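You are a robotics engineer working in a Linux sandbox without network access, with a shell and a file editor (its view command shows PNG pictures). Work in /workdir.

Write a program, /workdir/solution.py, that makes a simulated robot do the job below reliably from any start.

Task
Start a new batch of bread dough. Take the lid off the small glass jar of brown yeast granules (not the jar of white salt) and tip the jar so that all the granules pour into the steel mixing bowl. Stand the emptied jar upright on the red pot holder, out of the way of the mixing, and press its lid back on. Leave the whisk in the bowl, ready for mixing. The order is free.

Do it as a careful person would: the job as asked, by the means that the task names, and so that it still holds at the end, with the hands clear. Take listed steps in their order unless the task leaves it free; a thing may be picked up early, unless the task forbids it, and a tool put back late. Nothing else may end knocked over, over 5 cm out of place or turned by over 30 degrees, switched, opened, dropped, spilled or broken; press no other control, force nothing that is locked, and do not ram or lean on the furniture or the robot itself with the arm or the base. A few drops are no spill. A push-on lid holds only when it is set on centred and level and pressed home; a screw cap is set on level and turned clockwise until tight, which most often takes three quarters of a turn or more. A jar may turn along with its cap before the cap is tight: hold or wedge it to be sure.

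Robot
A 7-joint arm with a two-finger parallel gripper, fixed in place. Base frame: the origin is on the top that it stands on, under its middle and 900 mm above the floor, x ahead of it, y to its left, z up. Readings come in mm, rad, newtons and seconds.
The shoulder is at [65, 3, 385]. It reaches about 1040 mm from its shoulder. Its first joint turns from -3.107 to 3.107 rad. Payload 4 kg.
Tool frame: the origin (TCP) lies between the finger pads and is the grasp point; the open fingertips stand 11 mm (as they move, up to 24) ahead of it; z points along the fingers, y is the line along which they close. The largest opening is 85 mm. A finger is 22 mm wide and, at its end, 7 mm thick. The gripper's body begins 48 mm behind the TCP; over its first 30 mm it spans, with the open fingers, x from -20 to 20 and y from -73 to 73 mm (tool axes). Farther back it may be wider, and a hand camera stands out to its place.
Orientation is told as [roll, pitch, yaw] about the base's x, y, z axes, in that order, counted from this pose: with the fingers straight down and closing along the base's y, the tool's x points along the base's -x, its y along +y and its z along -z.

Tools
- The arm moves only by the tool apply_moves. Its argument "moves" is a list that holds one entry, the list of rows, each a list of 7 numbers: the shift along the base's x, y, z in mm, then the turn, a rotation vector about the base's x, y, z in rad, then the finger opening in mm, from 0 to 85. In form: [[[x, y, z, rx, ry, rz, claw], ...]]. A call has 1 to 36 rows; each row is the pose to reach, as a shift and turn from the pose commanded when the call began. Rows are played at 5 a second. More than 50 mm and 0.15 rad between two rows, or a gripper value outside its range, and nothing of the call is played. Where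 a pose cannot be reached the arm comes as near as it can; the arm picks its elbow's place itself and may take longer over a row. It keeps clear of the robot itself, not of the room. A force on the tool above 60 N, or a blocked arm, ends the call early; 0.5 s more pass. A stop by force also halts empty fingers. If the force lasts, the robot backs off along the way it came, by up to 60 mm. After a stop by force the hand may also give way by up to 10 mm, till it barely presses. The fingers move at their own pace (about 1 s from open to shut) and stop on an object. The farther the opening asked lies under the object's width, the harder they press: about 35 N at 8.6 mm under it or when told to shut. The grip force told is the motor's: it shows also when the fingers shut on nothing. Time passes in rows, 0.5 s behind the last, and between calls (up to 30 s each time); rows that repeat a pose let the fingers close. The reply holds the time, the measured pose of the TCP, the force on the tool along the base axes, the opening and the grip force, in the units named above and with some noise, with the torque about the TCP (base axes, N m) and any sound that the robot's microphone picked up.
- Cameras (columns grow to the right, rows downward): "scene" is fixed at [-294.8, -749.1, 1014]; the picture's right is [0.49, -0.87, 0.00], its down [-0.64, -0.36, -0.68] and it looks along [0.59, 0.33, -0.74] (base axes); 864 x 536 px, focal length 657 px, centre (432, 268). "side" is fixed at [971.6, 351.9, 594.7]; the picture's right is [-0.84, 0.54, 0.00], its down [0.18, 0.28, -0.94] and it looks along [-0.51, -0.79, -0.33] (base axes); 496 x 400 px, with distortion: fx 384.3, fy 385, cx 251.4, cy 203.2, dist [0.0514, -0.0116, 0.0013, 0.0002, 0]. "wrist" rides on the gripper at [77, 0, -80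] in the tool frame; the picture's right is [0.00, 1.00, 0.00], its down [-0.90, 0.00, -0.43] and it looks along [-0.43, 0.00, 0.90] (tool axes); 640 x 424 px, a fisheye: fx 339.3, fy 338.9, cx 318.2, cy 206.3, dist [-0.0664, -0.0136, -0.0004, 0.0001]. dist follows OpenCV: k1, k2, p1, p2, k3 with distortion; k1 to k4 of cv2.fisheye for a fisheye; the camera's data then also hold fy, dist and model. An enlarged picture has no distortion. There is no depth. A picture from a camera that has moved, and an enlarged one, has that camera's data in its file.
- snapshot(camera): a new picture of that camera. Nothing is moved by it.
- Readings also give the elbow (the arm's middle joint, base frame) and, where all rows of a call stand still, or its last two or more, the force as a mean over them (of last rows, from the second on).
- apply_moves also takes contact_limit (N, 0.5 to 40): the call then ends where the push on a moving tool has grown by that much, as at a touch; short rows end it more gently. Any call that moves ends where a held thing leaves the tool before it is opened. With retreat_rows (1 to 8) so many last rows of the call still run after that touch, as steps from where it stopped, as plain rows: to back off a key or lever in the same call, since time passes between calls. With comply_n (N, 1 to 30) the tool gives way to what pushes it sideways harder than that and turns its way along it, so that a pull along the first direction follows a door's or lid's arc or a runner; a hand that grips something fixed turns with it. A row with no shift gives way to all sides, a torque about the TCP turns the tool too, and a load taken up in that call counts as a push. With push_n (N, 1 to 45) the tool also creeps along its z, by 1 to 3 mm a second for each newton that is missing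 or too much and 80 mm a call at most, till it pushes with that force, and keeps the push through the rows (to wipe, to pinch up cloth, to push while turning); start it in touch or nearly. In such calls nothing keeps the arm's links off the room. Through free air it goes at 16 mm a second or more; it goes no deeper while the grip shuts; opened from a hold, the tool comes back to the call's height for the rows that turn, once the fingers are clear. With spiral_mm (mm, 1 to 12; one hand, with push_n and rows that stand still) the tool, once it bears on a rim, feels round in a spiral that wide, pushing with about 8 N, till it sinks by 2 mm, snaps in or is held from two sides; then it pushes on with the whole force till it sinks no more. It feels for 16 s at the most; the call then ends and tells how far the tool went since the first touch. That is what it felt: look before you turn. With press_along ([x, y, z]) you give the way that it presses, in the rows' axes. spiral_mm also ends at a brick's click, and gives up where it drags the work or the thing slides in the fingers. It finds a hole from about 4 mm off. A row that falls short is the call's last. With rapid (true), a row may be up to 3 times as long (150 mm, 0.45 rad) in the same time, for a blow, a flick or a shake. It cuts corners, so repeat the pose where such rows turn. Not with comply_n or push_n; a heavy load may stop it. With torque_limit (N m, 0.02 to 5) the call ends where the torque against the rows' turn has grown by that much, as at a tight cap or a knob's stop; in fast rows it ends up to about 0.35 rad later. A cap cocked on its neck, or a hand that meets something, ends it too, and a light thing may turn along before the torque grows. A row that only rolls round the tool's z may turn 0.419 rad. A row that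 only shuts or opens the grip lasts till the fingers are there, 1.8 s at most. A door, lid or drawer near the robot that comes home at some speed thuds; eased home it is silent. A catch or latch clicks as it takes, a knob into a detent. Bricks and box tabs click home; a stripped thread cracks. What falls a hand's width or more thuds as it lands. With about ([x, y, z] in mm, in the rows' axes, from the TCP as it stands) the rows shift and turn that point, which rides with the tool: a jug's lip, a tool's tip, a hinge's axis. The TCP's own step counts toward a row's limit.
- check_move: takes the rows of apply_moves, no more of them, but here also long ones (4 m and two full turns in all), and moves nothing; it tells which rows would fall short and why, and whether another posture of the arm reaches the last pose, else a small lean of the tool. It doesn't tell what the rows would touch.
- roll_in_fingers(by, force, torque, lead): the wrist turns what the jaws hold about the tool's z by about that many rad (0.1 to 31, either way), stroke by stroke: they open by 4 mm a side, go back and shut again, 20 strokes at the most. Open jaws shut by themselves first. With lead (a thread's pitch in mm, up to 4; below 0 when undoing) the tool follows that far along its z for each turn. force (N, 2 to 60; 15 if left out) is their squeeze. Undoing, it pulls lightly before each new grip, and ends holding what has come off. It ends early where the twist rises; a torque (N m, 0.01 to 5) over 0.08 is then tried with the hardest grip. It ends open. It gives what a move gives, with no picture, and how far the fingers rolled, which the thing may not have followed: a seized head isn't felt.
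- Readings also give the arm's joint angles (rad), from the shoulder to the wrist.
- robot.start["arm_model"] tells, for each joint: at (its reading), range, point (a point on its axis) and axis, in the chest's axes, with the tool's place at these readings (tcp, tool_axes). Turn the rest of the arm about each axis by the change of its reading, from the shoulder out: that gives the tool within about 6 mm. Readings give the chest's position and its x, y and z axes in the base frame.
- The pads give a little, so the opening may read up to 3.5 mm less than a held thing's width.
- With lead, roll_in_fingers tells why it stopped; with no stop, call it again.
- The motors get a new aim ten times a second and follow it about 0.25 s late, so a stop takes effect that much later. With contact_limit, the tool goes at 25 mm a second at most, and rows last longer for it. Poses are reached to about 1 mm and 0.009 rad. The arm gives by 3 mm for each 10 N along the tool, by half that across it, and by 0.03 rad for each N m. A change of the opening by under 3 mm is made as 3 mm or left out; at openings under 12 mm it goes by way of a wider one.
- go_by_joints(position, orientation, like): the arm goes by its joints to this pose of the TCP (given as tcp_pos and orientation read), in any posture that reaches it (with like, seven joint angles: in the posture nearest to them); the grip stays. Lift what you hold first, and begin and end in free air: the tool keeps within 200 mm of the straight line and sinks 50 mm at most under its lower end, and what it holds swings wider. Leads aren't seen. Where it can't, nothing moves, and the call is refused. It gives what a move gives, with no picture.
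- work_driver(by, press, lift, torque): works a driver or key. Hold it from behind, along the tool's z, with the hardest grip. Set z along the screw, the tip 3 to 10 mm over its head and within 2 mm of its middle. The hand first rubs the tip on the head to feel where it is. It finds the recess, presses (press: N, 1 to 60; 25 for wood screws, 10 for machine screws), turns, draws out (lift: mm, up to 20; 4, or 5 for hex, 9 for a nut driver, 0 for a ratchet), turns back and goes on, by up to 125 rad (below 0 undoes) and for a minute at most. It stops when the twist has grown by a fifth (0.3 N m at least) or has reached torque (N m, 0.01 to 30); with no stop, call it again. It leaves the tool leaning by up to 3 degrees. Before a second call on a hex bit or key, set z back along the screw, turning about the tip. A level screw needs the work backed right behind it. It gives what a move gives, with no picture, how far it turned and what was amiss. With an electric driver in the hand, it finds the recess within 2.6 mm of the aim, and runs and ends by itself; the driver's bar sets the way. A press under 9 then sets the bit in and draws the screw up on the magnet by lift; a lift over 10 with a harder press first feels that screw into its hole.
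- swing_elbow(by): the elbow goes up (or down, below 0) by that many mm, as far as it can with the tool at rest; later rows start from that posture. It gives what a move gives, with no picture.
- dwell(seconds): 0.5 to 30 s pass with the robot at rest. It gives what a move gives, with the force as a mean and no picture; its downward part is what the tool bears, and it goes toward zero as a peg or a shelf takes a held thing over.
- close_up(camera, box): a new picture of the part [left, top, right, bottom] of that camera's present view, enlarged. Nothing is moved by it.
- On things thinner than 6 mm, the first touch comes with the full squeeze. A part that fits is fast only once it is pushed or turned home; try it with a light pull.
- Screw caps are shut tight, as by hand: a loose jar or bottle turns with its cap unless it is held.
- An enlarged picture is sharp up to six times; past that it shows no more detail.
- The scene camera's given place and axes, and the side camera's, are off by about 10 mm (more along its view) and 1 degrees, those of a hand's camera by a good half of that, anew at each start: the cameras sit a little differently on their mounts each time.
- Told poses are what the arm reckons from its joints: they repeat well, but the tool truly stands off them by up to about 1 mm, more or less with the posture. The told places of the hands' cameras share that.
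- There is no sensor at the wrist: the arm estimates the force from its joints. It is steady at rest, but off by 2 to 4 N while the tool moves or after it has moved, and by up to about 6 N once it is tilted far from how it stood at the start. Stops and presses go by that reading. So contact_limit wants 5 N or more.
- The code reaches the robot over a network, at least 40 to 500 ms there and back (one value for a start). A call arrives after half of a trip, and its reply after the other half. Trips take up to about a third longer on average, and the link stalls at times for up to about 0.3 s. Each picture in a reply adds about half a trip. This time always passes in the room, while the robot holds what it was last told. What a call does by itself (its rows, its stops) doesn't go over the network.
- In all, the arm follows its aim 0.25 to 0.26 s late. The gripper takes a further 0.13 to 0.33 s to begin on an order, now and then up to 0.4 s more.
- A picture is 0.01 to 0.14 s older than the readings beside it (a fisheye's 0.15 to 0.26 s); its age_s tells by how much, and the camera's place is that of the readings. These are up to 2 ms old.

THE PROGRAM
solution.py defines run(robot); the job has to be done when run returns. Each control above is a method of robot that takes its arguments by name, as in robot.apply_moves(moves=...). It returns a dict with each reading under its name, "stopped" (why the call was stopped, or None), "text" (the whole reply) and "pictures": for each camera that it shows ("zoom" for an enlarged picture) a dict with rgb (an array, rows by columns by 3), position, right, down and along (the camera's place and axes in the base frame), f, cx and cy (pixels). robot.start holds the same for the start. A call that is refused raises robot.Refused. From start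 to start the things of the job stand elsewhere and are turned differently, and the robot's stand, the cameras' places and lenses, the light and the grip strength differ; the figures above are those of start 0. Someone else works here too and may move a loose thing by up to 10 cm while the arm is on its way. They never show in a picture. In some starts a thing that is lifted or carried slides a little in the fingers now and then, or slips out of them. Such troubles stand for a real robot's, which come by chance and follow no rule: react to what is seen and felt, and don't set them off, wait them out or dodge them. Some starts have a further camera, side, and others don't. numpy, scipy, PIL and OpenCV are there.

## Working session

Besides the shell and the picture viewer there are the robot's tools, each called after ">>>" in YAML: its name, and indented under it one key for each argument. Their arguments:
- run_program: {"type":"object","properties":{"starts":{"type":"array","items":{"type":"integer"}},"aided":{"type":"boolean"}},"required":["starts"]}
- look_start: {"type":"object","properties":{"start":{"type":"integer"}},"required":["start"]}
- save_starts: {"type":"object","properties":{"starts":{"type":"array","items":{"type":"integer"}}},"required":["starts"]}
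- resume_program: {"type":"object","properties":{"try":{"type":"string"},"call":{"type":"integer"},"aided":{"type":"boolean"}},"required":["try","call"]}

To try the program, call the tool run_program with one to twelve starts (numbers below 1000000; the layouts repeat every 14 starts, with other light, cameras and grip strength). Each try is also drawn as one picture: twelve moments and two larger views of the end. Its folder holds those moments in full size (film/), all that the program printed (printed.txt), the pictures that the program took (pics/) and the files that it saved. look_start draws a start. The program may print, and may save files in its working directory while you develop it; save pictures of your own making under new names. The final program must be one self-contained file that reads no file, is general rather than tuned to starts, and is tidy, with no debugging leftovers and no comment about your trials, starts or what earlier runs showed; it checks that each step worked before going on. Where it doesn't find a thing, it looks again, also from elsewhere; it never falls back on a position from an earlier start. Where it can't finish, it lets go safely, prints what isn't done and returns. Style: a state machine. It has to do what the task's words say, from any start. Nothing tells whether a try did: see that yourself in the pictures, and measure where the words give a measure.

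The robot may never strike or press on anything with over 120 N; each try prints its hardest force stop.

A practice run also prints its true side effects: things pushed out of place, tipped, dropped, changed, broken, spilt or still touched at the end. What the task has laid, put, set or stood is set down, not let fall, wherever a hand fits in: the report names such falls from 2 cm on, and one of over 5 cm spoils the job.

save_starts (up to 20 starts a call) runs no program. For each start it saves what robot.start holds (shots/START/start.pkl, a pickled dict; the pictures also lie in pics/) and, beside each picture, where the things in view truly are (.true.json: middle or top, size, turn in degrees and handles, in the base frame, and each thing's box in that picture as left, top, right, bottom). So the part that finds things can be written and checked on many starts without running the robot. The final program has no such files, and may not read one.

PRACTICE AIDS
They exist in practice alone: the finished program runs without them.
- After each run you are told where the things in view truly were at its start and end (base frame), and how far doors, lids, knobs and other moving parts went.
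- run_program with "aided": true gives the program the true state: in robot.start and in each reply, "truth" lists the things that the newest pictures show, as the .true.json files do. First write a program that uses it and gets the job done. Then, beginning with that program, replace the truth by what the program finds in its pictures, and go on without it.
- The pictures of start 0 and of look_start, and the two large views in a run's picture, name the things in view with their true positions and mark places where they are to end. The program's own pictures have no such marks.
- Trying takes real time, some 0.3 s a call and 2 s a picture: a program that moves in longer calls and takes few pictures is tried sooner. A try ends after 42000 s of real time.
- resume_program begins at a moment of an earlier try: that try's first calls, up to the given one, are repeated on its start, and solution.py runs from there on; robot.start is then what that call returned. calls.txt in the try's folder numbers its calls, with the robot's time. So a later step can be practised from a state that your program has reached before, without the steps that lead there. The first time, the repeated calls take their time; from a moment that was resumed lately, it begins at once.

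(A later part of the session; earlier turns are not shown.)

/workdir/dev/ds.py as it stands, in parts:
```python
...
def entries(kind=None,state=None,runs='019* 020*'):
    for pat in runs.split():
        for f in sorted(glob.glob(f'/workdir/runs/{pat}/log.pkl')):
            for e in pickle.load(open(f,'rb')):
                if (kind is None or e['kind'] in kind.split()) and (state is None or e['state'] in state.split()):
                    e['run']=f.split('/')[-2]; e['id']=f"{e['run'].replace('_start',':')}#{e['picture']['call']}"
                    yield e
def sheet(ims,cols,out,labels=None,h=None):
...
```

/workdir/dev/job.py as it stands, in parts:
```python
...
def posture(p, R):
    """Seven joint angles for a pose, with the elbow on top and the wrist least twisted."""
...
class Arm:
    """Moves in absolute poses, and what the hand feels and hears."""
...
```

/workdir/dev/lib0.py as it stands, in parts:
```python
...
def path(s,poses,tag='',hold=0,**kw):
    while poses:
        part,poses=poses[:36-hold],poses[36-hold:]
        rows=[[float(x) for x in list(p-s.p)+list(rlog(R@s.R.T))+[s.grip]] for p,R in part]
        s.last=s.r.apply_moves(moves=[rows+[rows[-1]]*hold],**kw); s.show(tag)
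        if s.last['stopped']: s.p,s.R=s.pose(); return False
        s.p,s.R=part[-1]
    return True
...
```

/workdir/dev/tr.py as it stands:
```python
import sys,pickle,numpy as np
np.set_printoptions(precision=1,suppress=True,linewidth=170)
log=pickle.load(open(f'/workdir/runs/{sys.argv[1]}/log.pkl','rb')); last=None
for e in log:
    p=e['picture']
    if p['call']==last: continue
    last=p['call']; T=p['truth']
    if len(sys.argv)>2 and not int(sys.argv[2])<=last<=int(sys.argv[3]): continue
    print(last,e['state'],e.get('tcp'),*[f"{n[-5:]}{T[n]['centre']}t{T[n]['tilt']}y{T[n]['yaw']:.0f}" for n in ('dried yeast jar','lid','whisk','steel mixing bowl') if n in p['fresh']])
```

>>> run_program:
  starts: [98,111,100,105,104,110,109,102]
  aided: true

```text
start 98: the program ran to its end; ended at 439 s after 213 calls; force stops 0; side effects: none; picture: runs/024_start98/film.png
truly, at the start (base frame, mm): dried yeast jar middle [424.0, -495.0, 37.0], turned 135.0 degrees; steel mixing bowl middle [720.0, -764.0, 63.0], turned -137.0 degrees; pot holder middle [135.0, -231.0, 6.0], turned 84.0 degrees; whisk middle [355.0, -704.0, 27.0], turned 55.0 degrees; dough ball middle [-8.0, -558.0, 25.0]; dough ball middle [-47.0, -515.0, 28.0]
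truly, at the end (base frame, mm): dried yeast jar middle [138.0, -255.0, 47.0], turned -120.0 degrees; steel mixing bowl middle [723.0, -766.0, 63.0], turned -134.0 degrees; pot holder middle [135.0, -231.0, 6.0], turned 84.0 degrees; whisk middle [664.0, -785.0, 98.0], turned -5.0 degrees; kitchen scale middle [456.0, -880.0, 9.0], turned 138.0 degrees; wooden spoon middle [668.0, -972.0, 8.0], turned -49.0 degrees
truly, parts that move: middle bench cupboard drawer slides from 0 (shut) to 475 (open) mm: 0 at the start, 0 to 0 on the way, 0 at the end; kitchen scale tare button slides from 0 (shut) to 2 (open) mm: -0 at the start, -0 to -0 on the way, -0 at the end; top left bench unit drawer slides from 0 (shut) to 475 (open) mm: 0 at the start, 0 to 0 on the way, 0 at the end; dial turns from 0 (shut) to 355 (open) degrees: 0 at the start, 0 to 0 on the way, 0 at the end; second left bench unit drawer slides from 0 (shut) to 475 (open) mm: 0 at the start, 0 to 0 on the way, 0 at the end
survey calibrate calibrate: the arm fell short of its aim
calibrate calibrate: the arm fell short of its aim
calibrate calibrate: the arm fell short of its aim
calibrate calibrate: the arm fell short of its aim
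calibrate calibrate: the arm fell short of its aim
open_jar [74 z195.4 heard: pop] park_lid [77 z30.7 ] grip_jar pour stand_jar [114 z51.9 ] check_jar fetch_lid set_lid [140 z110.7 ] inspect_l press_lid [148 z126.0 heard: snap] pick_whis lay_whisk [174 z28.1 ] pick_whis place_whi check_whi The job is done.
mount [0. 0. 0. 0. 0. 0.]

start 111: the program ran to its end; ended at 264 s after 138 calls; force stops 0; side effects: none; picture: runs/024_start111/film.png
truly, at the start (base frame, mm): dried yeast jar middle [424.0, 354.0, 37.0], turned -135.0 degrees; steel mixing bowl middle [686.0, 678.0, 63.0], turned -44.0 degrees; pot holder middle [271.0, 132.0, 6.0], turned 127.0 degrees; whisk middle [750.0, 144.0, 27.0], turned 136.0 degrees
truly, at the end (base frame, mm): dried yeast jar middle [160.0, 96.0, 37.0], turned -5.0 degrees; steel mixing bowl middle [680.0, 690.0, 63.0], turned -44.0 degrees; pot holder middle [276.0, 133.0, 6.0], turned 126.0 degrees; whisk middle [718.0, 651.0, 95.0], turned 133.0 degrees; kitchen scale tare button middle [709.0, 402.0, 19.0], slid to -0.0 (shut 0.0, open 2.0); lid middle [439.0, 489.0, 13.0], turned -127.0 degrees; wooden spoon middle [901.0, 598.0, 8.0], turned 41.0 degrees; kitchen scale middle [810.0, 386.0, 9.0], turned -132.0 degrees
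truly, parts that move: kitchen scale tare button slides from 0 (shut) to 2 (open) mm: -0 at the start, -0 to -0 on the way, -0 at the end; dial turns from 0 (shut) to 355 (open) degrees: 0 at the start, 0 to 0 on the way, 0 at the end
survey calibrate open_jar [29 z194.9 heard: pop] park_lid [32 z31.4 ] grip_jar pour stand_jar [70 z99.1 ] stand_jar: something lies on the pot holder
stand_jar [78 z96.7 ] stand_jar: something lies on the pot holder
stand_jar [86 z96.6 ] stand_jar: something lies on the pot holder
stand_jar [93 z96.2 ] stand_jar: something lies on the pot holder
stand_jar [100 z96.4 ] stand_jar: something lies on the pot holder

  !! 103 apply_moves [151.3, 109.9, 235.6] [0.6, 3.3, -2.6] 30.1 stopped in row 8: the held thing left the tool; the commanded pose is now the measured one heard: thud
on the way back: the open jar has left the fingers
pick_whis place_whi check_whi Not done: the jar does not stand on the pot holder; the lid is not pressed back on.
mount [-0. -0. -0. -0.  0. -0.]

start 100: the program ran to its end; ended at 308 s after 179 calls; force stops 0; side effects: none; picture: runs/024_start100/film.png
truly, at the start (base frame, mm): dried yeast jar middle [700.0, 0.0, 37.0], turned 180.0 degrees; steel mixing bowl middle [992.0, 42.0, 63.0], turned -101.0 degrees; pot holder middle [293.0, -5.0, 6.0], turned -93.0 degrees; whisk middle [745.0, -230.0, 27.0], turned 180.0 degrees
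truly, at the end (base frame, mm): dried yeast jar middle [292.0, -1.0, 47.0], turned 160.0 degrees; steel mixing bowl middle [992.0, 42.0, 63.0], turned -101.0 degrees; pot holder middle [293.0, -5.0, 6.0], turned -93.0 degrees; whisk middle [748.0, -229.0, 27.0], turned 179.0 degrees; kitchen scale tare button middle [936.0, -167.0, 19.0], slid to -0.0 (shut 0.0, open 2.0); kitchen scale middle [995.0, -250.0, 9.0], turned -177.0 degrees
truly, parts that move: middle bench cupboard drawer slides from 0 (shut) to 475 (open) mm: 0 at the start, 0 to 0 on the way, 0 at the end; kitchen scale tare button slides from 0 (shut) to 2 (open) mm: -0 at the start, -0 to -0 on the way, -0 at the end; top left bench unit drawer slides from 0 (shut) to 475 (open) mm: 0 at the start, 0 to 0 on the way, 0 at the end; dial turns from 0 (shut) to 355 (open) degrees: 0 at the start, 0 to 0 on the way, 0 at the end
survey calibrate calibrate: the arm fell short of its aim
calibrate calibrate: the arm fell short of its aim
calibrate calibrate: the arm fell short of its aim
calibrate calibrate: the arm fell short of its aim
calibrate calibrate: the arm fell short of its aim
open_jar [74 z194.2 heard: pop] park_lid [77 z30.2 ] grip_jar pour stand_jar [115 z52.2 ] check_jar fetch_lid set_lid [141 z110.2 heard: snap] inspect_l press_lid [149 z126.5 ] pick_whis place_whi 
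  !! 170 apply_moves [790.6, -227.8, 96.8] [0.2, 1.3, 0.8] 0.0 stopped in row 4: the held thing left the tool; the commanded pose is now the measured one 
place_whisk: the whisk has left the fingers
check_whi The job is done.
mount [0. 0. 0. 0. 0. 0.]

start 105: the program ran to its end; ended at 335 s after 170 calls; force stops 0; side effects: none; picture: runs/024_start105/film.png
truly, at the start (base frame, mm): dried yeast jar middle [750.0, 0.0, 37.0], turned 180.0 degrees; steel mixing bowl middle [1053.0, 31.0, 63.0], turned -83.0 degrees; pot holder middle [449.0, 15.0, 6.0], turned 78.0 degrees; whisk middle [795.0, -230.0, 27.0], turned 180.0 degrees
truly, at the end (base frame, mm): dried yeast jar middle [448.0, 12.0, 48.0], turned 122.0 degrees; steel mixing bowl middle [1053.0, 30.0, 63.0], turned -83.0 degrees; pot holder middle [449.0, 15.0, 6.0], turned 78.0 degrees; whisk middle [707.0, 15.0, 27.0], turned -40.0 degrees; lid middle [449.0, 12.0, 88.0], turned -118.0 degrees
truly, parts that move: middle bench cupboard drawer slides from 0 (shut) to 475 (open) mm: 0 at the start, 0 to 0 on the way, 0 at the end; kitchen scale tare button slides from 0 (shut) to 2 (open) mm: -0 at the start, -0 to -0 on the way, -0 at the end; top left bench unit drawer slides from 0 (shut) to 475 (open) mm: 0 at the start, 0 to 0 on the way, 0 at the end; second left bench unit drawer slides from 0 (shut) to 475 (open) mm: 0 at the start, 0 to 0 on the way, 0 at the end; dial turns from 0 (shut) to 355 (open) degrees: 0 at the start, 0 to 0 on the way, 0 at the end
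survey calibrate open_jar [28 z193.0 heard: pop] park_lid [31 z29.1 ] grip_jar pour stand_jar [69 z50.5 ] check_jar fetch_lid set_lid inspect_l press_lid [103 z126.7 heard: snap] pick_whis lay_whisk pick_whis place_whi place_whisk: row 1 steps farther than a row can; nothing moved
place_whi place_whisk: the arm fell short of its aim
place_whi place_whisk: the arm fell short of its aim
place_whi place_whisk: the arm fell short of its aim
place_whi place_whisk: the arm fell short of its aim
Not done: the whisk is not in the bowl.
mount [ 0. -0. -0.  0. -0. -0.]

start 104: the program ran to its end; ended at 288 s after 169 calls; force stops 0; side effects: none; picture: runs/024_start104/film.png
truly, at the start (base frame, mm): dried yeast jar middle [750.0, 0.0, 37.0], turned 180.0 degrees; steel mixing bowl middle [1043.0, 25.0, 63.0], turned -173.0 degrees; pot holder middle [530.0, -35.0, 6.0], turned 74.0 degrees; whisk middle [795.0, -230.0, 27.0], turned 180.0 degrees; dough ball middle [431.0, -347.0, 28.0]
truly, at the end (base frame, mm): dried yeast jar middle [531.0, -35.0, 48.0], turned 126.0 degrees; steel mixing bowl middle [1043.0, 25.0, 63.0], turned -173.0 degrees; pot holder middle [530.0, -35.0, 6.0], turned 74.0 degrees; whisk middle [732.0, 14.0, 27.0], turned -40.0 degrees; lid middle [531.0, -36.0, 88.0], turned 175.0 degrees
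truly, parts that move: middle bench cupboard drawer slides from 0 (shut) to 475 (open) mm: 0 at the start, 0 to 0 on the way, 0 at the end; kitchen scale tare button slides from 0 (shut) to 2 (open) mm: -0 at the start, -0 to -0 on the way, -0 at the end; top left bench unit drawer slides from 0 (shut) to 475 (open) mm: 0 at the start, 0 to 0 on the way, 0 at the end; dial turns from 0 (shut) to 355 (open) degrees: 0 at the start, 0 to 0 on the way, 0 at the end
survey calibrate open_jar [28 z193.9 heard: pop] park_lid [31 z29.6 ] grip_jar pour stand_jar [68 z54.6 ] check_jar fetch_lid set_lid inspect_l press_lid [102 z126.9 heard: snap] pick_whis lay_whisk pick_whis place_whi place_whisk: row 1 steps farther than a row can; nothing moved
place_whi place_whisk: the arm fell short of its aim
place_whi place_whisk: the arm fell short of its aim
place_whi place_whisk: the arm fell short of its aim
place_whi place_whisk: the arm fell short of its aim
[162 z27.3 ] Not done: the whisk is not in the bowl.
mount [-0.  0. -0.  0.  0. -0.]

start 110: the program ran to its end; ended at 232 s after 130 calls; force stops 0; side effects: none; picture: runs/024_start110/film.png
truly, at the start (base frame, mm): dried yeast jar middle [700.0, -50.0, 37.0], turned 180.0 degrees; steel mixing bowl middle [950.0, -60.0, 63.0], turned -180.0 degrees; pot holder middle [432.0, 3.0, 6.0], turned -17.0 degrees; whisk middle [785.0, -391.0, 27.0], turned -102.0 degrees; dough ball middle [381.0, -397.0, 28.0]
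truly, at the end (base frame, mm): dried yeast jar middle [434.0, 1.0, 48.0], turned 145.0 degrees; steel mixing bowl middle [950.0, -60.0, 63.0], turned -180.0 degrees; pot holder middle [432.0, 3.0, 6.0], turned -17.0 degrees; whisk middle [792.0, -391.0, 27.0], turned -103.0 degrees; kitchen scale middle [995.0, -300.0, 9.0], turned -177.0 degrees
truly, parts that move: middle bench cupboard drawer slides from 0 (shut) to 475 (open) mm: 0 at the start, 0 to 0 on the way, 0 at the end; kitchen scale tare button slides from 0 (shut) to 2 (open) mm: -0 at the start, -0 to -0 on the way, -0 at the end; top left bench unit drawer slides from 0 (shut) to 475 (open) mm: 0 at the start, 0 to 0 on the way, 0 at the end; second left bench unit drawer slides from 0 (shut) to 475 (open) mm: 0 at the start, 0 to 0 on the way, 0 at the end; dial turns from 0 (shut) to 355 (open) degrees: 0 at the start, 0 to 0 on the way, 0 at the end
survey calibrate open_jar [28 z194.6 heard: pop] park_lid [31 z29.9 ] grip_jar pour stand_jar [69 z54.0 ] check_jar fetch_lid set_lid inspect_l press_lid [101 z127.1 heard: snap] pick_whis place_whi 
  !! 122 apply_moves [791.4, -332.8, 100.6] [0.1, 0.5, -1.3] 0.0 stopped in row 4: the held thing left the tool; the commanded pose is now the measured one 
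place_whisk: the whisk has left the fingers
check_whi The job is done.
mount [-0.  0. -0. -0.  0.  0.]

start 109: the program ran to its end; ended at 368 s after 184 calls; force stops 0; side effects: none; picture: runs/024_start109/film.png
truly, at the start (base frame, mm): dried yeast jar middle [650.0, 0.0, 37.0], turned 180.0 degrees; steel mixing bowl middle [900.0, -10.0, 63.0], turned 180.0 degrees; pot holder middle [381.0, 21.0, 6.0], turned 157.0 degrees; whisk middle [695.0, -230.0, 27.0], turned 180.0 degrees; lid middle [650.0, 0.0, 77.0], turned 180.0 degrees
truly, at the end (base frame, mm): dried yeast jar middle [382.0, 25.0, 48.0], turned 140.0 degrees; steel mixing bowl middle [900.0, -10.0, 63.0], turned -180.0 degrees; pot holder middle [381.0, 21.0, 6.0], turned 157.0 degrees; whisk middle [934.0, 30.0, 98.0], turned -129.0 degrees; kitchen scale tare button middle [886.0, -167.0, 19.0], slid to -0.0 (shut 0.0, open 2.0); kitchen scale middle [945.0, -250.0, 9.0], turned -177.0 degrees
truly, parts that move: middle bench cupboard drawer slides from 0 (shut) to 475 (open) mm: 0 at the start, 0 to 0 on the way, 0 at the end; kitchen scale tare button slides from 0 (shut) to 2 (open) mm: -0 at the start, -0 to -0 on the way, -0 at the end; top left bench unit drawer slides from 0 (shut) to 475 (open) mm: 0 at the start, 0 to 0 on the way, 0 at the end; dial turns from 0 (shut) to 355 (open) degrees: 0 at the start, 0 to 0 on the way, 0 at the end
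survey calibrate calibrate: the arm fell short of its aim
calibrate calibrate: the arm fell short of its aim
calibrate calibrate: the arm fell short of its aim
calibrate calibrate: the arm fell short of its aim
calibrate calibrate: the arm fell short of its aim
open_jar [74 z195.5 heard: pop] park_lid [77 z30.8 ] grip_jar pour stand_jar [115 z55.4 ] check_jar fetch_lid set_lid inspect_l press_lid [148 z126.9 heard: snap] pick_whis place_whi check_whi The job is done.
mount [0. 0. 0. 0. 0. 0.]

start 102: the program ran to its end; ended at 366 s after 183 calls; force stops 0; side effects: none; picture: runs/024_start102/film.png
truly, at the start (base frame, mm): dried yeast jar middle [700.0, 0.0, 37.0], turned 180.0 degrees; steel mixing bowl middle [950.0, -10.0, 63.0], turned 180.0 degrees; pot holder middle [423.0, 21.0, 6.0], turned -147.0 degrees; whisk middle [745.0, -230.0, 27.0], turned 180.0 degrees; lid middle [700.0, 0.0, 77.0], turned 180.0 degrees
truly, at the end (base frame, mm): dried yeast jar middle [423.0, 21.0, 48.0], turned 134.0 degrees; steel mixing bowl middle [950.0, -10.0, 63.0], turned 180.0 degrees; pot holder middle [423.0, 21.0, 6.0], turned -147.0 degrees; whisk middle [985.0, -23.0, 106.0], turned 159.0 degrees; kitchen scale tare button middle [936.0, -167.0, 19.0], slid to -0.0 (shut 0.0, open 2.0); kitchen scale middle [995.0, -250.0, 9.0], turned -177.0 degrees
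truly, parts that move: middle bench cupboard drawer slides from 0 (shut) to 475 (open) mm: 0 at the start, 0 to 0 on the way, 0 at the end; kitchen scale tare button slides from 0 (shut) to 2 (open) mm: -0 at the start, -0 to -0 on the way, -0 at the end; top left bench unit drawer slides from 0 (shut) to 475 (open) mm: 0 at the start, 0 to 0 on the way, 0 at the end; second left bench unit drawer slides from 0 (shut) to 475 (open) mm: 0 at the start, 0 to 0 on the way, 0 at the end; dial turns from 0 (shut) to 355 (open) degrees: 0 at the start, 0 to 0 on the way, 0 at the end
survey calibrate calibrate: the arm fell short of its aim
calibrate calibrate: the arm fell short of its aim
calibrate calibrate: the arm fell short of its aim
calibrate calibrate: the arm fell short of its aim
calibrate calibrate: the arm fell short of its aim
open_jar [74 z194.0 heard: pop] park_lid [77 z31.0 ] grip_jar pour stand_jar [115 z51.7 ] check_jar fetch_lid set_lid [139 z110.1 ] inspect_l press_lid [147 z126.2 heard: snap] pick_whis place_whi check_whi The job is done.
mount [0. 0. 0. 0. 0. 0.]
```

```bash
cd /workdir/runs; sed -n 1,24p 024_start102/calls.txt | cut -c1-200; echo; sed -n 128,142p 024_start105/calls.txt | cut -c1-200; echo; sed -n 56,74p 024_start111/calls.txt | cut -c1-200; python3 ../dev/tr.py 024_start111
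```

```text
1 0.2 s snapshot
2 8.7 s go_by_joints
3 10.2 s apply_moves
4 10.6 s snapshot
5 14.4 s apply_moves
6 14.8 s snapshot
7 17.2 s apply_moves
8 17.6 s snapshot
9 18.2 s close_up
10 22.4 s apply_moves
11 22.7 s snapshot
12 23.3 s close_up
13 27.4 s apply_moves
14 27.7 s snapshot
15 28.3 s close_up
16 31.4 s apply_moves
17 34.1 s apply_moves
18 34.5 s snapshot
19 36.9 s apply_moves
20 37.3 s snapshot
21 37.8 s close_up
22 41.9 s apply_moves
23 42.2 s snapshot
24 42.8 s close_up

128 252.8 s apply_moves
129 254.6 s apply_moves
130 256.8 s apply_moves
131 258.8 s apply_moves
132 260.7 s apply_moves
133 262.3 s apply_moves
134 264.3 s apply_moves
135 269.5 s apply_moves
136 271.2 s apply_moves
137 271.5 s snapshot
138 274.4 s go_by_joints
139 275.8 s apply_moves
140 276.0 s snapshot
141 280.2 s go_by_joints
142 281.5 s apply_moves

56 109.9 s apply_moves
57 115.2 s apply_moves
58 119.3 s apply_moves
59 124.4 s apply_moves
60 126.5 s apply_moves
61 128.8 s apply_moves
62 129.7 s apply_moves
63 134.8 s apply_moves
64 136.7 s apply_moves
65 138.0 s apply_moves
66 138.2 s snapshot
67 140.9 s apply_moves
68 142.8 s apply_moves
69 143.0 s snapshot
70 144.3 s apply_moves
71 146.6 s apply_moves
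72 147.7 s apply_moves
73 150.2 s apply_moves
74 150.4 s snapshot
1 survey [111.1 359.1 459.2] t jar[424.0, 354.0, 37.0]t0y-135 whisk[750.0, 144.0, 27.0]t0y136  bowl[686.0, 678.0, 63.0]t0y-44
4 survey [483.9 459.8 495. ] t jar[424.0, 354.0, 37.0]t0y-135 lid[424.0, 354.0, 77.0]t0y-135 whisk[750.0, 144.0, 27.0]t0y136  bowl[686.0, 678.0, 63.0]t0y-44
7 calibrate [403.2 249.6 183.2] t jar[424.0, 354.0, 37.0]t0y-135 lid[424.0, 354.0, 77.0]t0y-135 whisk[750.0, 144.0, 27.0]t0y136  bowl[686.0, 678.0, 63.0]t0y-44
10 calibrate [422.4 352.8 179.2] t jar[424.0, 354.0, 37.0]t0y-135 lid[424.0, 354.0, 77.0]t0y-135 whisk[750.0, 144.0, 27.0]t0y136  bowl[686.0, 678.0, 63.0]t0y-44
13 calibrate [391.6 368.5 185.3] t jar[424.0, 354.0, 37.0]t0y-135 lid[424.0, 354.0, 77.0]t0y-135 whisk[750.0, 144.0, 27.0]t0y136  bowl[686.0, 678.0, 63.0]t0y-44
16 calibrate [399.3 329.  364.2] t jar[424.0, 354.0, 37.0]t0y-135 lid[424.0, 354.0, 77.0]t0y-135 whisk[750.0, 144.0, 27.0]t0y136  bowl[686.0, 678.0, 63.0]t0y-44
19 calibrate [437.9 321.2 184.6] t jar[424.0, 354.0, 37.0]t0y-135 lid[424.0, 354.0, 77.0]t0y-135 whisk[750.0, 144.0, 27.0]t0y136  bowl[686.0, 678.0, 63.0]t0y-44
21 open_jar [398.5 329.8 184.7] t jar[424.0, 354.0, 37.0]t0y-135 lid[424.0, 354.0, 77.0]t0y-135 whisk[750.0, 144.0, 27.0]t0y136  bowl[686.0, 678.0, 63.0]t0y-44
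26 open_jar [424.5 354.9 121.1] t jar[424.0, 354.0, 37.0]t0y-135 lid[424.0, 354.0, 77.0]t0y-135 whisk[750.0, 144.0, 27.0]t0y136  bowl[686.0, 678.0, 63.0]t0y-44
39 grip_jar [398.2 329.2 178.4] t jar[416.0, 346.0, 37.0]t0y-135 lid[439.0, 489.0, 13.0]t0y-127 whisk[750.0, 144.0, 27.0]t0y136  bowl[686.0, 678.0, 63.0]t0y-44
44 grip_jar [394.1 344.6  97.9] t jar[416.0, 346.0, 37.0]t0y-135 lid[439.0, 489.0, 13.0]t0y-127 whisk[750.0, 144.0, 27.0]t0y136  bowl[686.0, 678.0, 63.0]t0y-44
51 pour [572.2 554.5 307.9] t jar[573.0, 556.0, 262.0]t1y-88 lid[439.0, 489.0, 13.0]t0y-127 whisk[750.0, 144.0, 27.0]t0y136  bowl[686.0, 678.0, 63.0]t0y-44
53 pour [620.6 601.2 205.6] t jar[621.0, 602.0, 159.0]t1y-80 lid[439.0, 489.0, 13.0]t0y-127 whisk[750.0, 144.0, 27.0]t0y136  bowl[685.0, 677.0, 63.0]t1y-44
66 stand_jar [317.9  49.6 267.1] t jar[331.0, 27.0, 224.0]t27y-6 whisk[750.0, 144.0, 27.0]t0y136  bowl[680.0, 690.0, 63.0]t0y-44
69 stand_jar [270.9 131.6  99.8] t jar[271.0, 135.0, 50.0]t7y-26 lid[439.0, 489.0, 13.0]t0y-127 whisk[750.0, 144.0, 27.0]t0y136  bowl[680.0, 690.0, 63.0]t0y-44
74 stand_jar [317.7  49.5 267.2] t jar[331.0, 26.0, 226.0]t31y-6 whisk[750.0, 144.0, 27.0]t0y136  bowl[680.0, 690.0, 63.0]t0y-44
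77 stand_jar [271.4 129.7  97.7] t jar[272.0, 131.0, 49.0]t4y-27 lid[439.0, 489.0, 13.0]t0y-127 whisk[750.0, 144.0, 27.0]t0y136  bowl[680.0, 690.0, 63.0]t0y-44
82 stand_jar [317.2  49.  266.6] t jar[331.0, 25.0, 227.0]t33y-5 whisk[750.0, 144.0, 27.0]t0y136  bowl[680.0, 690.0, 63.0]t0y-44
85 stand_jar [271.2 129.4  97.7] t jar[271.0, 129.0, 49.0]t2y-27 lid[439.0, 489.0, 13.0]t0y-127 whisk[750.0, 144.0, 27.0]t0y136  bowl[680.0, 690.0, 63.0]t0y-44
90 stand_jar [317.7  49.3 267. ] t jar[332.0, 25.0, 227.0]t33y-4 whisk[750.0, 144.0, 27.0]t0y136  bowl[680.0, 690.0, 63.0]t0y-44
97 stand_jar [317.8  49.8 266.6] t jar[332.0, 26.0, 227.0]t34y-4 whisk[750.0, 144.0, 27.0]t0y136  bowl[680.0, 690.0, 63.0]t0y-44
111 pick_whisk [636.4 624.9 305.8] t jar[160.0, 96.0, 37.0]t0y-5 lid[439.0, 489.0, 13.0]t0y-127 whisk[750.0, 144.0, 27.0]t0y136  bowl[680.0, 690.0, 63.0]t0y-44
114 pick_whisk [724.7 132.1 242.6] t jar[160.0, 96.0, 37.0]t0y-5 lid[1032.0, 269.0, 77.0]t0y-135 whisk[750.0, 144.0, 27.0]t0y136  bowl[680.0, 690.0, 63.0]t0y-44
119 pick_whisk [830.4  66.5  69.9] t jar[160.0, 96.0, 37.0]t0y-5 lid[1032.0, 269.0, 77.0]t0y-135 whisk[750.0, 144.0, 27.0]t0y136  bowl[680.0, 690.0, 63.0]t0y-44
127 place_whisk [781.3 587.2 327.5] t jar[160.0, 96.0, 37.0]t0y-5 whisk[721.0, 653.0, 257.0]t55y134  bowl[680.0, 690.0, 63.0]t0y-44
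137 check_whisk [631.8 636.3 305.6] t jar[160.0, 96.0, 37.0]t0y-5 lid[439.0, 489.0, 13.0]t0y-127 whisk[718.0, 651.0, 95.0]t63y133  bowl[680.0, 690.0, 63.0]t0y-44
```

View /workdir/runs/024_start111/film.png

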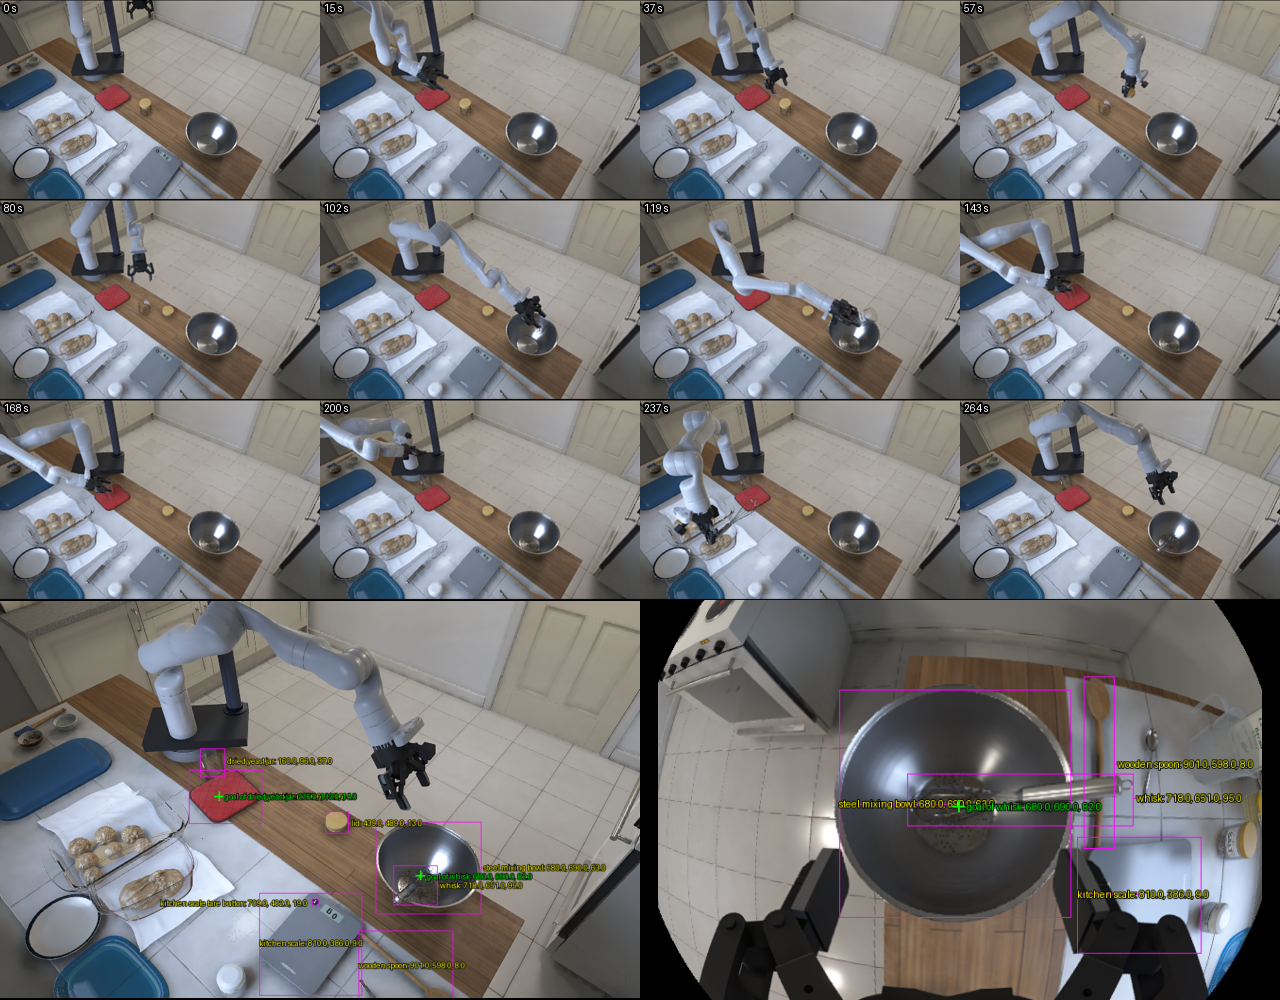

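```bash
cd /workdir/dev; python3 - <<'E'
from ds import *
from job import *
ims=[];lab=[]
for e in entries('find_bowl','pour',runs='020* 024*'):
    T=e['picture']['truth']; j=T['dried yeast jar']; d=np.array(j['centre'])-e['tcp']
    print(e['id'],d,j['tilt'])
    if e['run'].startswith('024') and e['run'][9:] in '111 104 98 109 110 102'.split(): ims.append(e['picture']['rgb']); lab.append(e['id']+str(d))
sheet(ims,4,'/tmp/v/a.png',lab,h=320)
E
```

```text
020:100#78 [  6.2   0.6 -12.9] 90
020:101#48 [ 3.7  0.4 -9.9] 1
020:103#48 [  2.8   0.8 -10.3] 0
020:104#48 [  3.6   0.3 -11.9] 2
020:105#48 [  4.1   0.4 -10.1] 0
020:106#48 [ 3.8  1.1 -9.3] 0
020:107#48 [ 2.1  2.5 -9. ] 0
020:108#48 [ 4.7 -0.1 -9.4] 0
020:110#48 [ 4.2 -0.5 -8.7] 0
020:98#48 [  1.2  -2.1 -11.1] 1
020:98#50 [  1.7  -2.  -10.8] 1
020:98#52 [  2.1  -2.1 -10.1] 1
020:98#54 [  1.4  -2.1 -10.9] 1
020:99#48 [ 3.4  0.4 -9.7] 0
024:100#96 [ 0.2  0.2 -3.4] 1
024:100#98 [ 0.  -0.1 -3.4] 0
024:102#96 [ 2.9  1.3 -3.1] 0
024:102#98 [ 1.8  1.1 -2.6] 0
024:104#50 [ 1.3  0.1 -2.8] 0
024:104#52 [ 1.8  0.3 -2.9] 0
024:105#50 [ 1.3  0.1 -3.2] 1
024:105#52 [ 1.6  0.7 -3.4] 0
024:109#96 [ 0.2 -0.8 -3.3] 0
024:109#98 [ 0.7 -1.4 -3.9] 0
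024:110#50 [ 1.1 -0.2 -6.4] 4
024:110#52 [ 0.1  0.2 -6.4] 3
024:111#51 [  0.8   1.5 -45.9] 1
024:111#53 [  0.4   0.8 -46.6] 1
024:98#96 [ 0.7 -0.8 -3.9] 1
024:98#98 [ 0.4 -0.9 -3.5] 1
```

View /tmp/v/a.png

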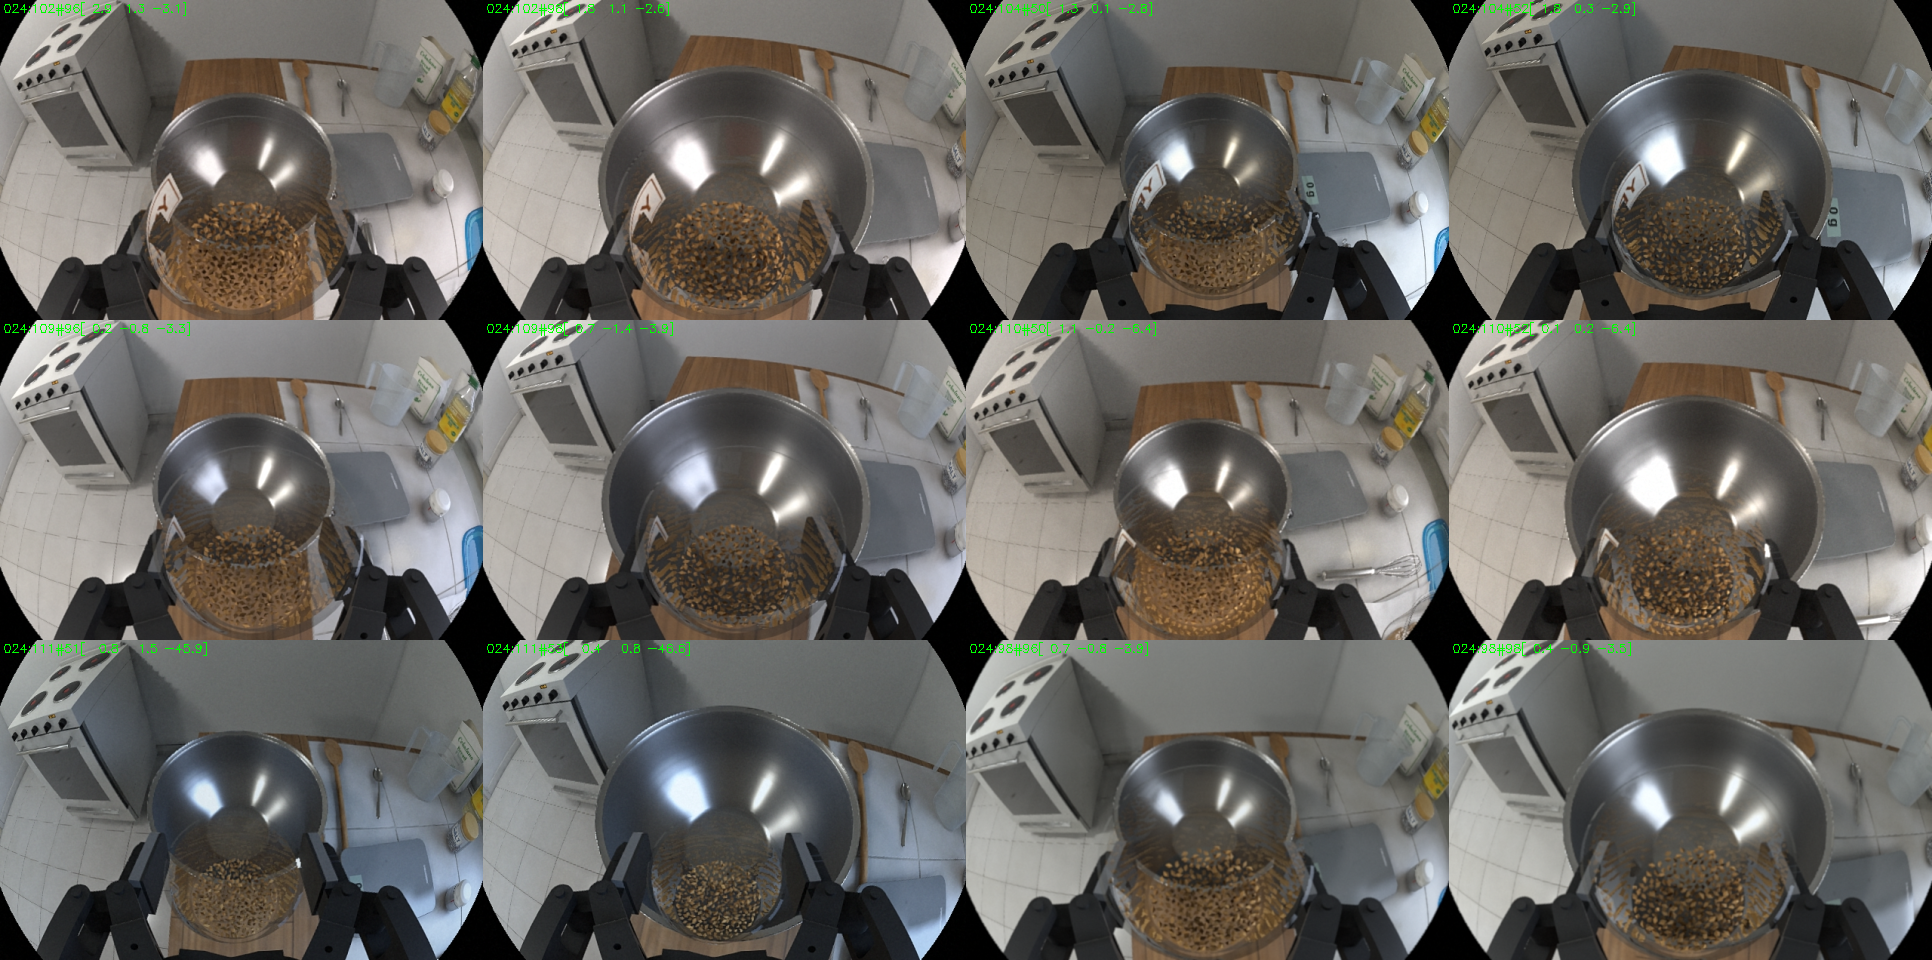

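```bash
cd /workdir; cat > solution.py <<'E'
import numpy as np
np.set_printoptions(precision=2,suppress=True,linewidth=170)
def run(robot):
    r=robot.start; print(r['text'][:900]); 
    for j in r.get('arm_model',{}).get('joints',[]): print(j)
E
sed -n 143,160p runs/024_start105/calls.txt | cut -c1-100 | tr '\n' ';'; python3 -c "
import pickle; d=pickle.load(open('shots/0/start.pkl','rb')); print(d['arm_model'])"
```

```text
143 281.8 s snapshot;144 288.6 s go_by_joints;145 290.3 s apply_moves;146 291.7 s apply_moves;147 293.3 s apply_moves;148 293.6 s snapshot;149 295.9 s apply_moves;150 299.1 s apply_moves;151 301.1 s apply_moves;152 302.6 s apply_moves;153 304.8 s apply_moves;154 309.3 s apply_moves;155 310.5 s apply_moves;156 311.5 s apply_moves;157 312.5 s apply_moves;158 313.5 s apply_moves;159 317.3 s apply_moves;160 319.5 s apply_moves;{'at': [2.09178, -0.76585, 1.42541, 1.61722, 0.758, 1.63694, 2.48343], 'range': [[-3.05433, 3.05433], [-2.19911, 2.19911], [-3.05433, 3.05433], [0.03491, 2.53073], [-3.05433, 3.05433], [-2.04204, 2.04204], [-3.05433, 3.05433]], 'point': [[60.0, 0.0, -128.3], [64.7, 2.7, 0.0], [142.8, -120.6, 151.7], [212.3, -243.6, 307.7], [373.7, -112.9, 326.0], [457.2, -48.1, 333.1], [457.2, -47.9, 165.6]], 'axis': [[0.0, 0.0, 1.0], [-0.8673, -0.4977, 0.0], [-0.345, 0.6011, -0.7209], [-0.4806, 0.5465, 0.6858], [-0.7893, -0.6103, -0.0668], [-0.6117, 0.7911, -0.0001], [-0.0007, -0.0003, 1.0]], 'slides': [False, False, False, False, False, False, False], 'tcp': [457.3, -47.9, 23.6], 'tool_axes': [[-1.0, 0.0, -0.0007], [0.0, 1.0, 0.0003], [0.0007, 0.0003, -1.0]]}
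```

>>> resume_program:
  try: "024_start102"
  call: 16

```text
start 102: the program ran to its end; ended at 32 s after 0 calls; force stops 0; side effects: none; picture: runs/025_start102/film.png
truly, at the start (base frame, mm): dried yeast jar middle [700.0, 0.0, 37.0], turned 180.0 degrees; steel mixing bowl middle [950.0, -10.0, 63.0], turned 180.0 degrees; pot holder middle [423.0, 21.0, 6.0], turned -147.0 degrees; whisk middle [745.0, -230.0, 27.0], turned 180.0 degrees; lid middle [700.0, 0.0, 77.0], turned 180.0 degrees
truly, at the end (base frame, mm): dried yeast jar middle [700.0, 0.0, 37.0], turned 180.0 degrees; steel mixing bowl middle [950.0, -10.0, 63.0], turned 180.0 degrees; pot holder middle [423.0, 21.0, 6.0], turned -147.0 degrees; whisk middle [745.0, -230.0, 27.0], turned 180.0 degrees; lid middle [700.0, 0.0, 77.0], turned 180.0 degrees; kitchen scale tare button middle [936.0, -167.0, 19.0], slid to -0.0 (shut 0.0, open 2.0)
truly, parts that move: middle bench cupboard drawer slides from 0 (shut) to 475 (open) mm: 0 at the start, 0 to 0 on the way, 0 at the end; kitchen scale tare button slides from 0 (shut) to 2 (open) mm: -0 at the start, -0 to -0 on the way, -0 at the end
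t: 31.4
tcp_pos: [701.3, 2.5, 267.4]
orientation: [0.003, 0.449, -2.492]
contact_force: [0.0, 0.3, 1.2]
ft_torque: [-0.01, 0.02, -0.03]
opening: 85.3
gripper_force: 0.0
joint angles: [-0.667, 1.508, -1.967, 1.393, -1.522, -1.525, 3.06]
elbow: [381.0, -270.0, 417.1]
out of reach, approached as far as the arm can: row 7 (row 7: joint 7 at its end (1 is at the shoulder); short by 8.0 mm and 0.052 rad)
joints allow a turn about the tool's z of: [6.109, 0.0]
chest position: [-0.1, -0.2, 384.8]
chest axes: [[1.0, 0.0, 0.0], [0.0, 1.0, 0.0], [0.0, 0.0, 1.0]]
```

```bash
cd /workdir; cat > solution.py <<'E'
import sys; sys.path.insert(0,'/workdir/dev')
from job import *
np.set_printoptions(precision=2,suppress=True,linewidth=170)
def run(robot):
    r=robot.start; print(r['text'][:900]); a=Arm(robot); print(posture(a.p,a.R), a.R)
E
python3 dev/tr.py 024_start105 135 170
```

```text
140 pick_whisk [960.4  26.8 304.6] t jar[448.0, 12.0, 48.0]t1y122 whisk[708.0, 16.0, 27.0]t0y-39  bowl[1053.0, 30.0, 63.0]t0y-83
143 pick_whisk [665.6  19.7 242.3] t jar[448.0, 12.0, 48.0]t1y122 lid[449.0, 12.0, 88.0]t1y-118 whisk[708.0, 16.0, 27.0]t0y-39  bowl[1053.0, 30.0, 63.0]t0y-83
148 pick_whisk [613.1  90.8  68.1] t jar[448.0, 12.0, 48.0]t1y122 lid[449.0, 12.0, 88.0]t1y-118 whisk[708.0, 16.0, 27.0]t0y-39  bowl[1053.0, 30.0, 63.0]t0y-83
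```

>>> resume_program:
  try: "024_start105"
  call: 154

```text
start 105: the program ran to its end; ended at 309 s after 0 calls; force stops 0; side effects: whisk is still touched; picture: runs/026_start105/film.png
truly, at the start (base frame, mm): dried yeast jar middle [750.0, 0.0, 37.0], turned 180.0 degrees; steel mixing bowl middle [1053.0, 31.0, 63.0], turned -83.0 degrees; pot holder middle [449.0, 15.0, 6.0], turned 78.0 degrees; whisk middle [795.0, -230.0, 27.0], turned 180.0 degrees
truly, at the end (base frame, mm): dried yeast jar middle [448.0, 12.0, 48.0], turned 122.0 degrees; steel mixing bowl middle [1053.0, 30.0, 63.0], turned -83.0 degrees; pot holder middle [449.0, 15.0, 6.0], turned 78.0 degrees; whisk middle [941.0, -24.0, 307.0], turned 27.0 degrees; kitchen scale tare button middle [986.0, -167.0, 19.0], slid to -0.0 (shut 0.0, open 2.0); kitchen scale middle [1045.0, -250.0, 9.0], turned -177.0 degrees; dried dough crumb middle [582.0, -216.0, 1.0], turned -161.0 degrees
truly, parts that move: middle bench cupboard drawer slides from 0 (shut) to 475 (open) mm: 0 at the start, 0 to 0 on the way, 0 at the end; kitchen scale tare button slides from 0 (shut) to 2 (open) mm: -0 at the start, -0 to -0 on the way, -0 at the end; top left bench unit drawer slides from 0 (shut) to 475 (open) mm: 0 at the start, 0 to 0 on the way, 0 at the end; second left bench unit drawer slides from 0 (shut) to 475 (open) mm: 0 at the start, 0 to 0 on the way, 0 at the end; dial turns from 0 (shut) to 355 (open) degrees: 0 at the start, 0 to 0 on the way, 0 at the end
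t: 309.3
tcp_pos: [835.6, -78.9, 328.9]
orientation: [-0.852, -0.04, 0.71]
contact_force: [0.3, 1.4, -0.3]
ft_torque: [0.09, -0.02, -0.27]
opening: 20.7
gripper_force: 38.1
joint angles: [-0.117, 1.0, -0.668, 1.012, 1.47, 1.178, 3.058]
elbow: [408.9, -47.8, 616.1]
out of reach, approached as far as the arm can: row 16 (row 16: joint 7 at its end (1 is at the shoulder); short by 15.0 mm and 0.087 rad)
joints allow a turn about the tool's z of: [6.109, 0.0]
chest position: [-0.2, -0.1, 384.7]
chest axes: [[1.0, 0.0, 0.0], [0.0, 1.0, 0.0], [0.0, 0.0, 1.0]]
[ 0.15  0.91  0.    1.03 -2.21 -0.89  0.04] [[-0.76 -0.41  0.51]
 [-0.65  0.52 -0.55]
 [-0.04 -0.75 -0.66]]
```

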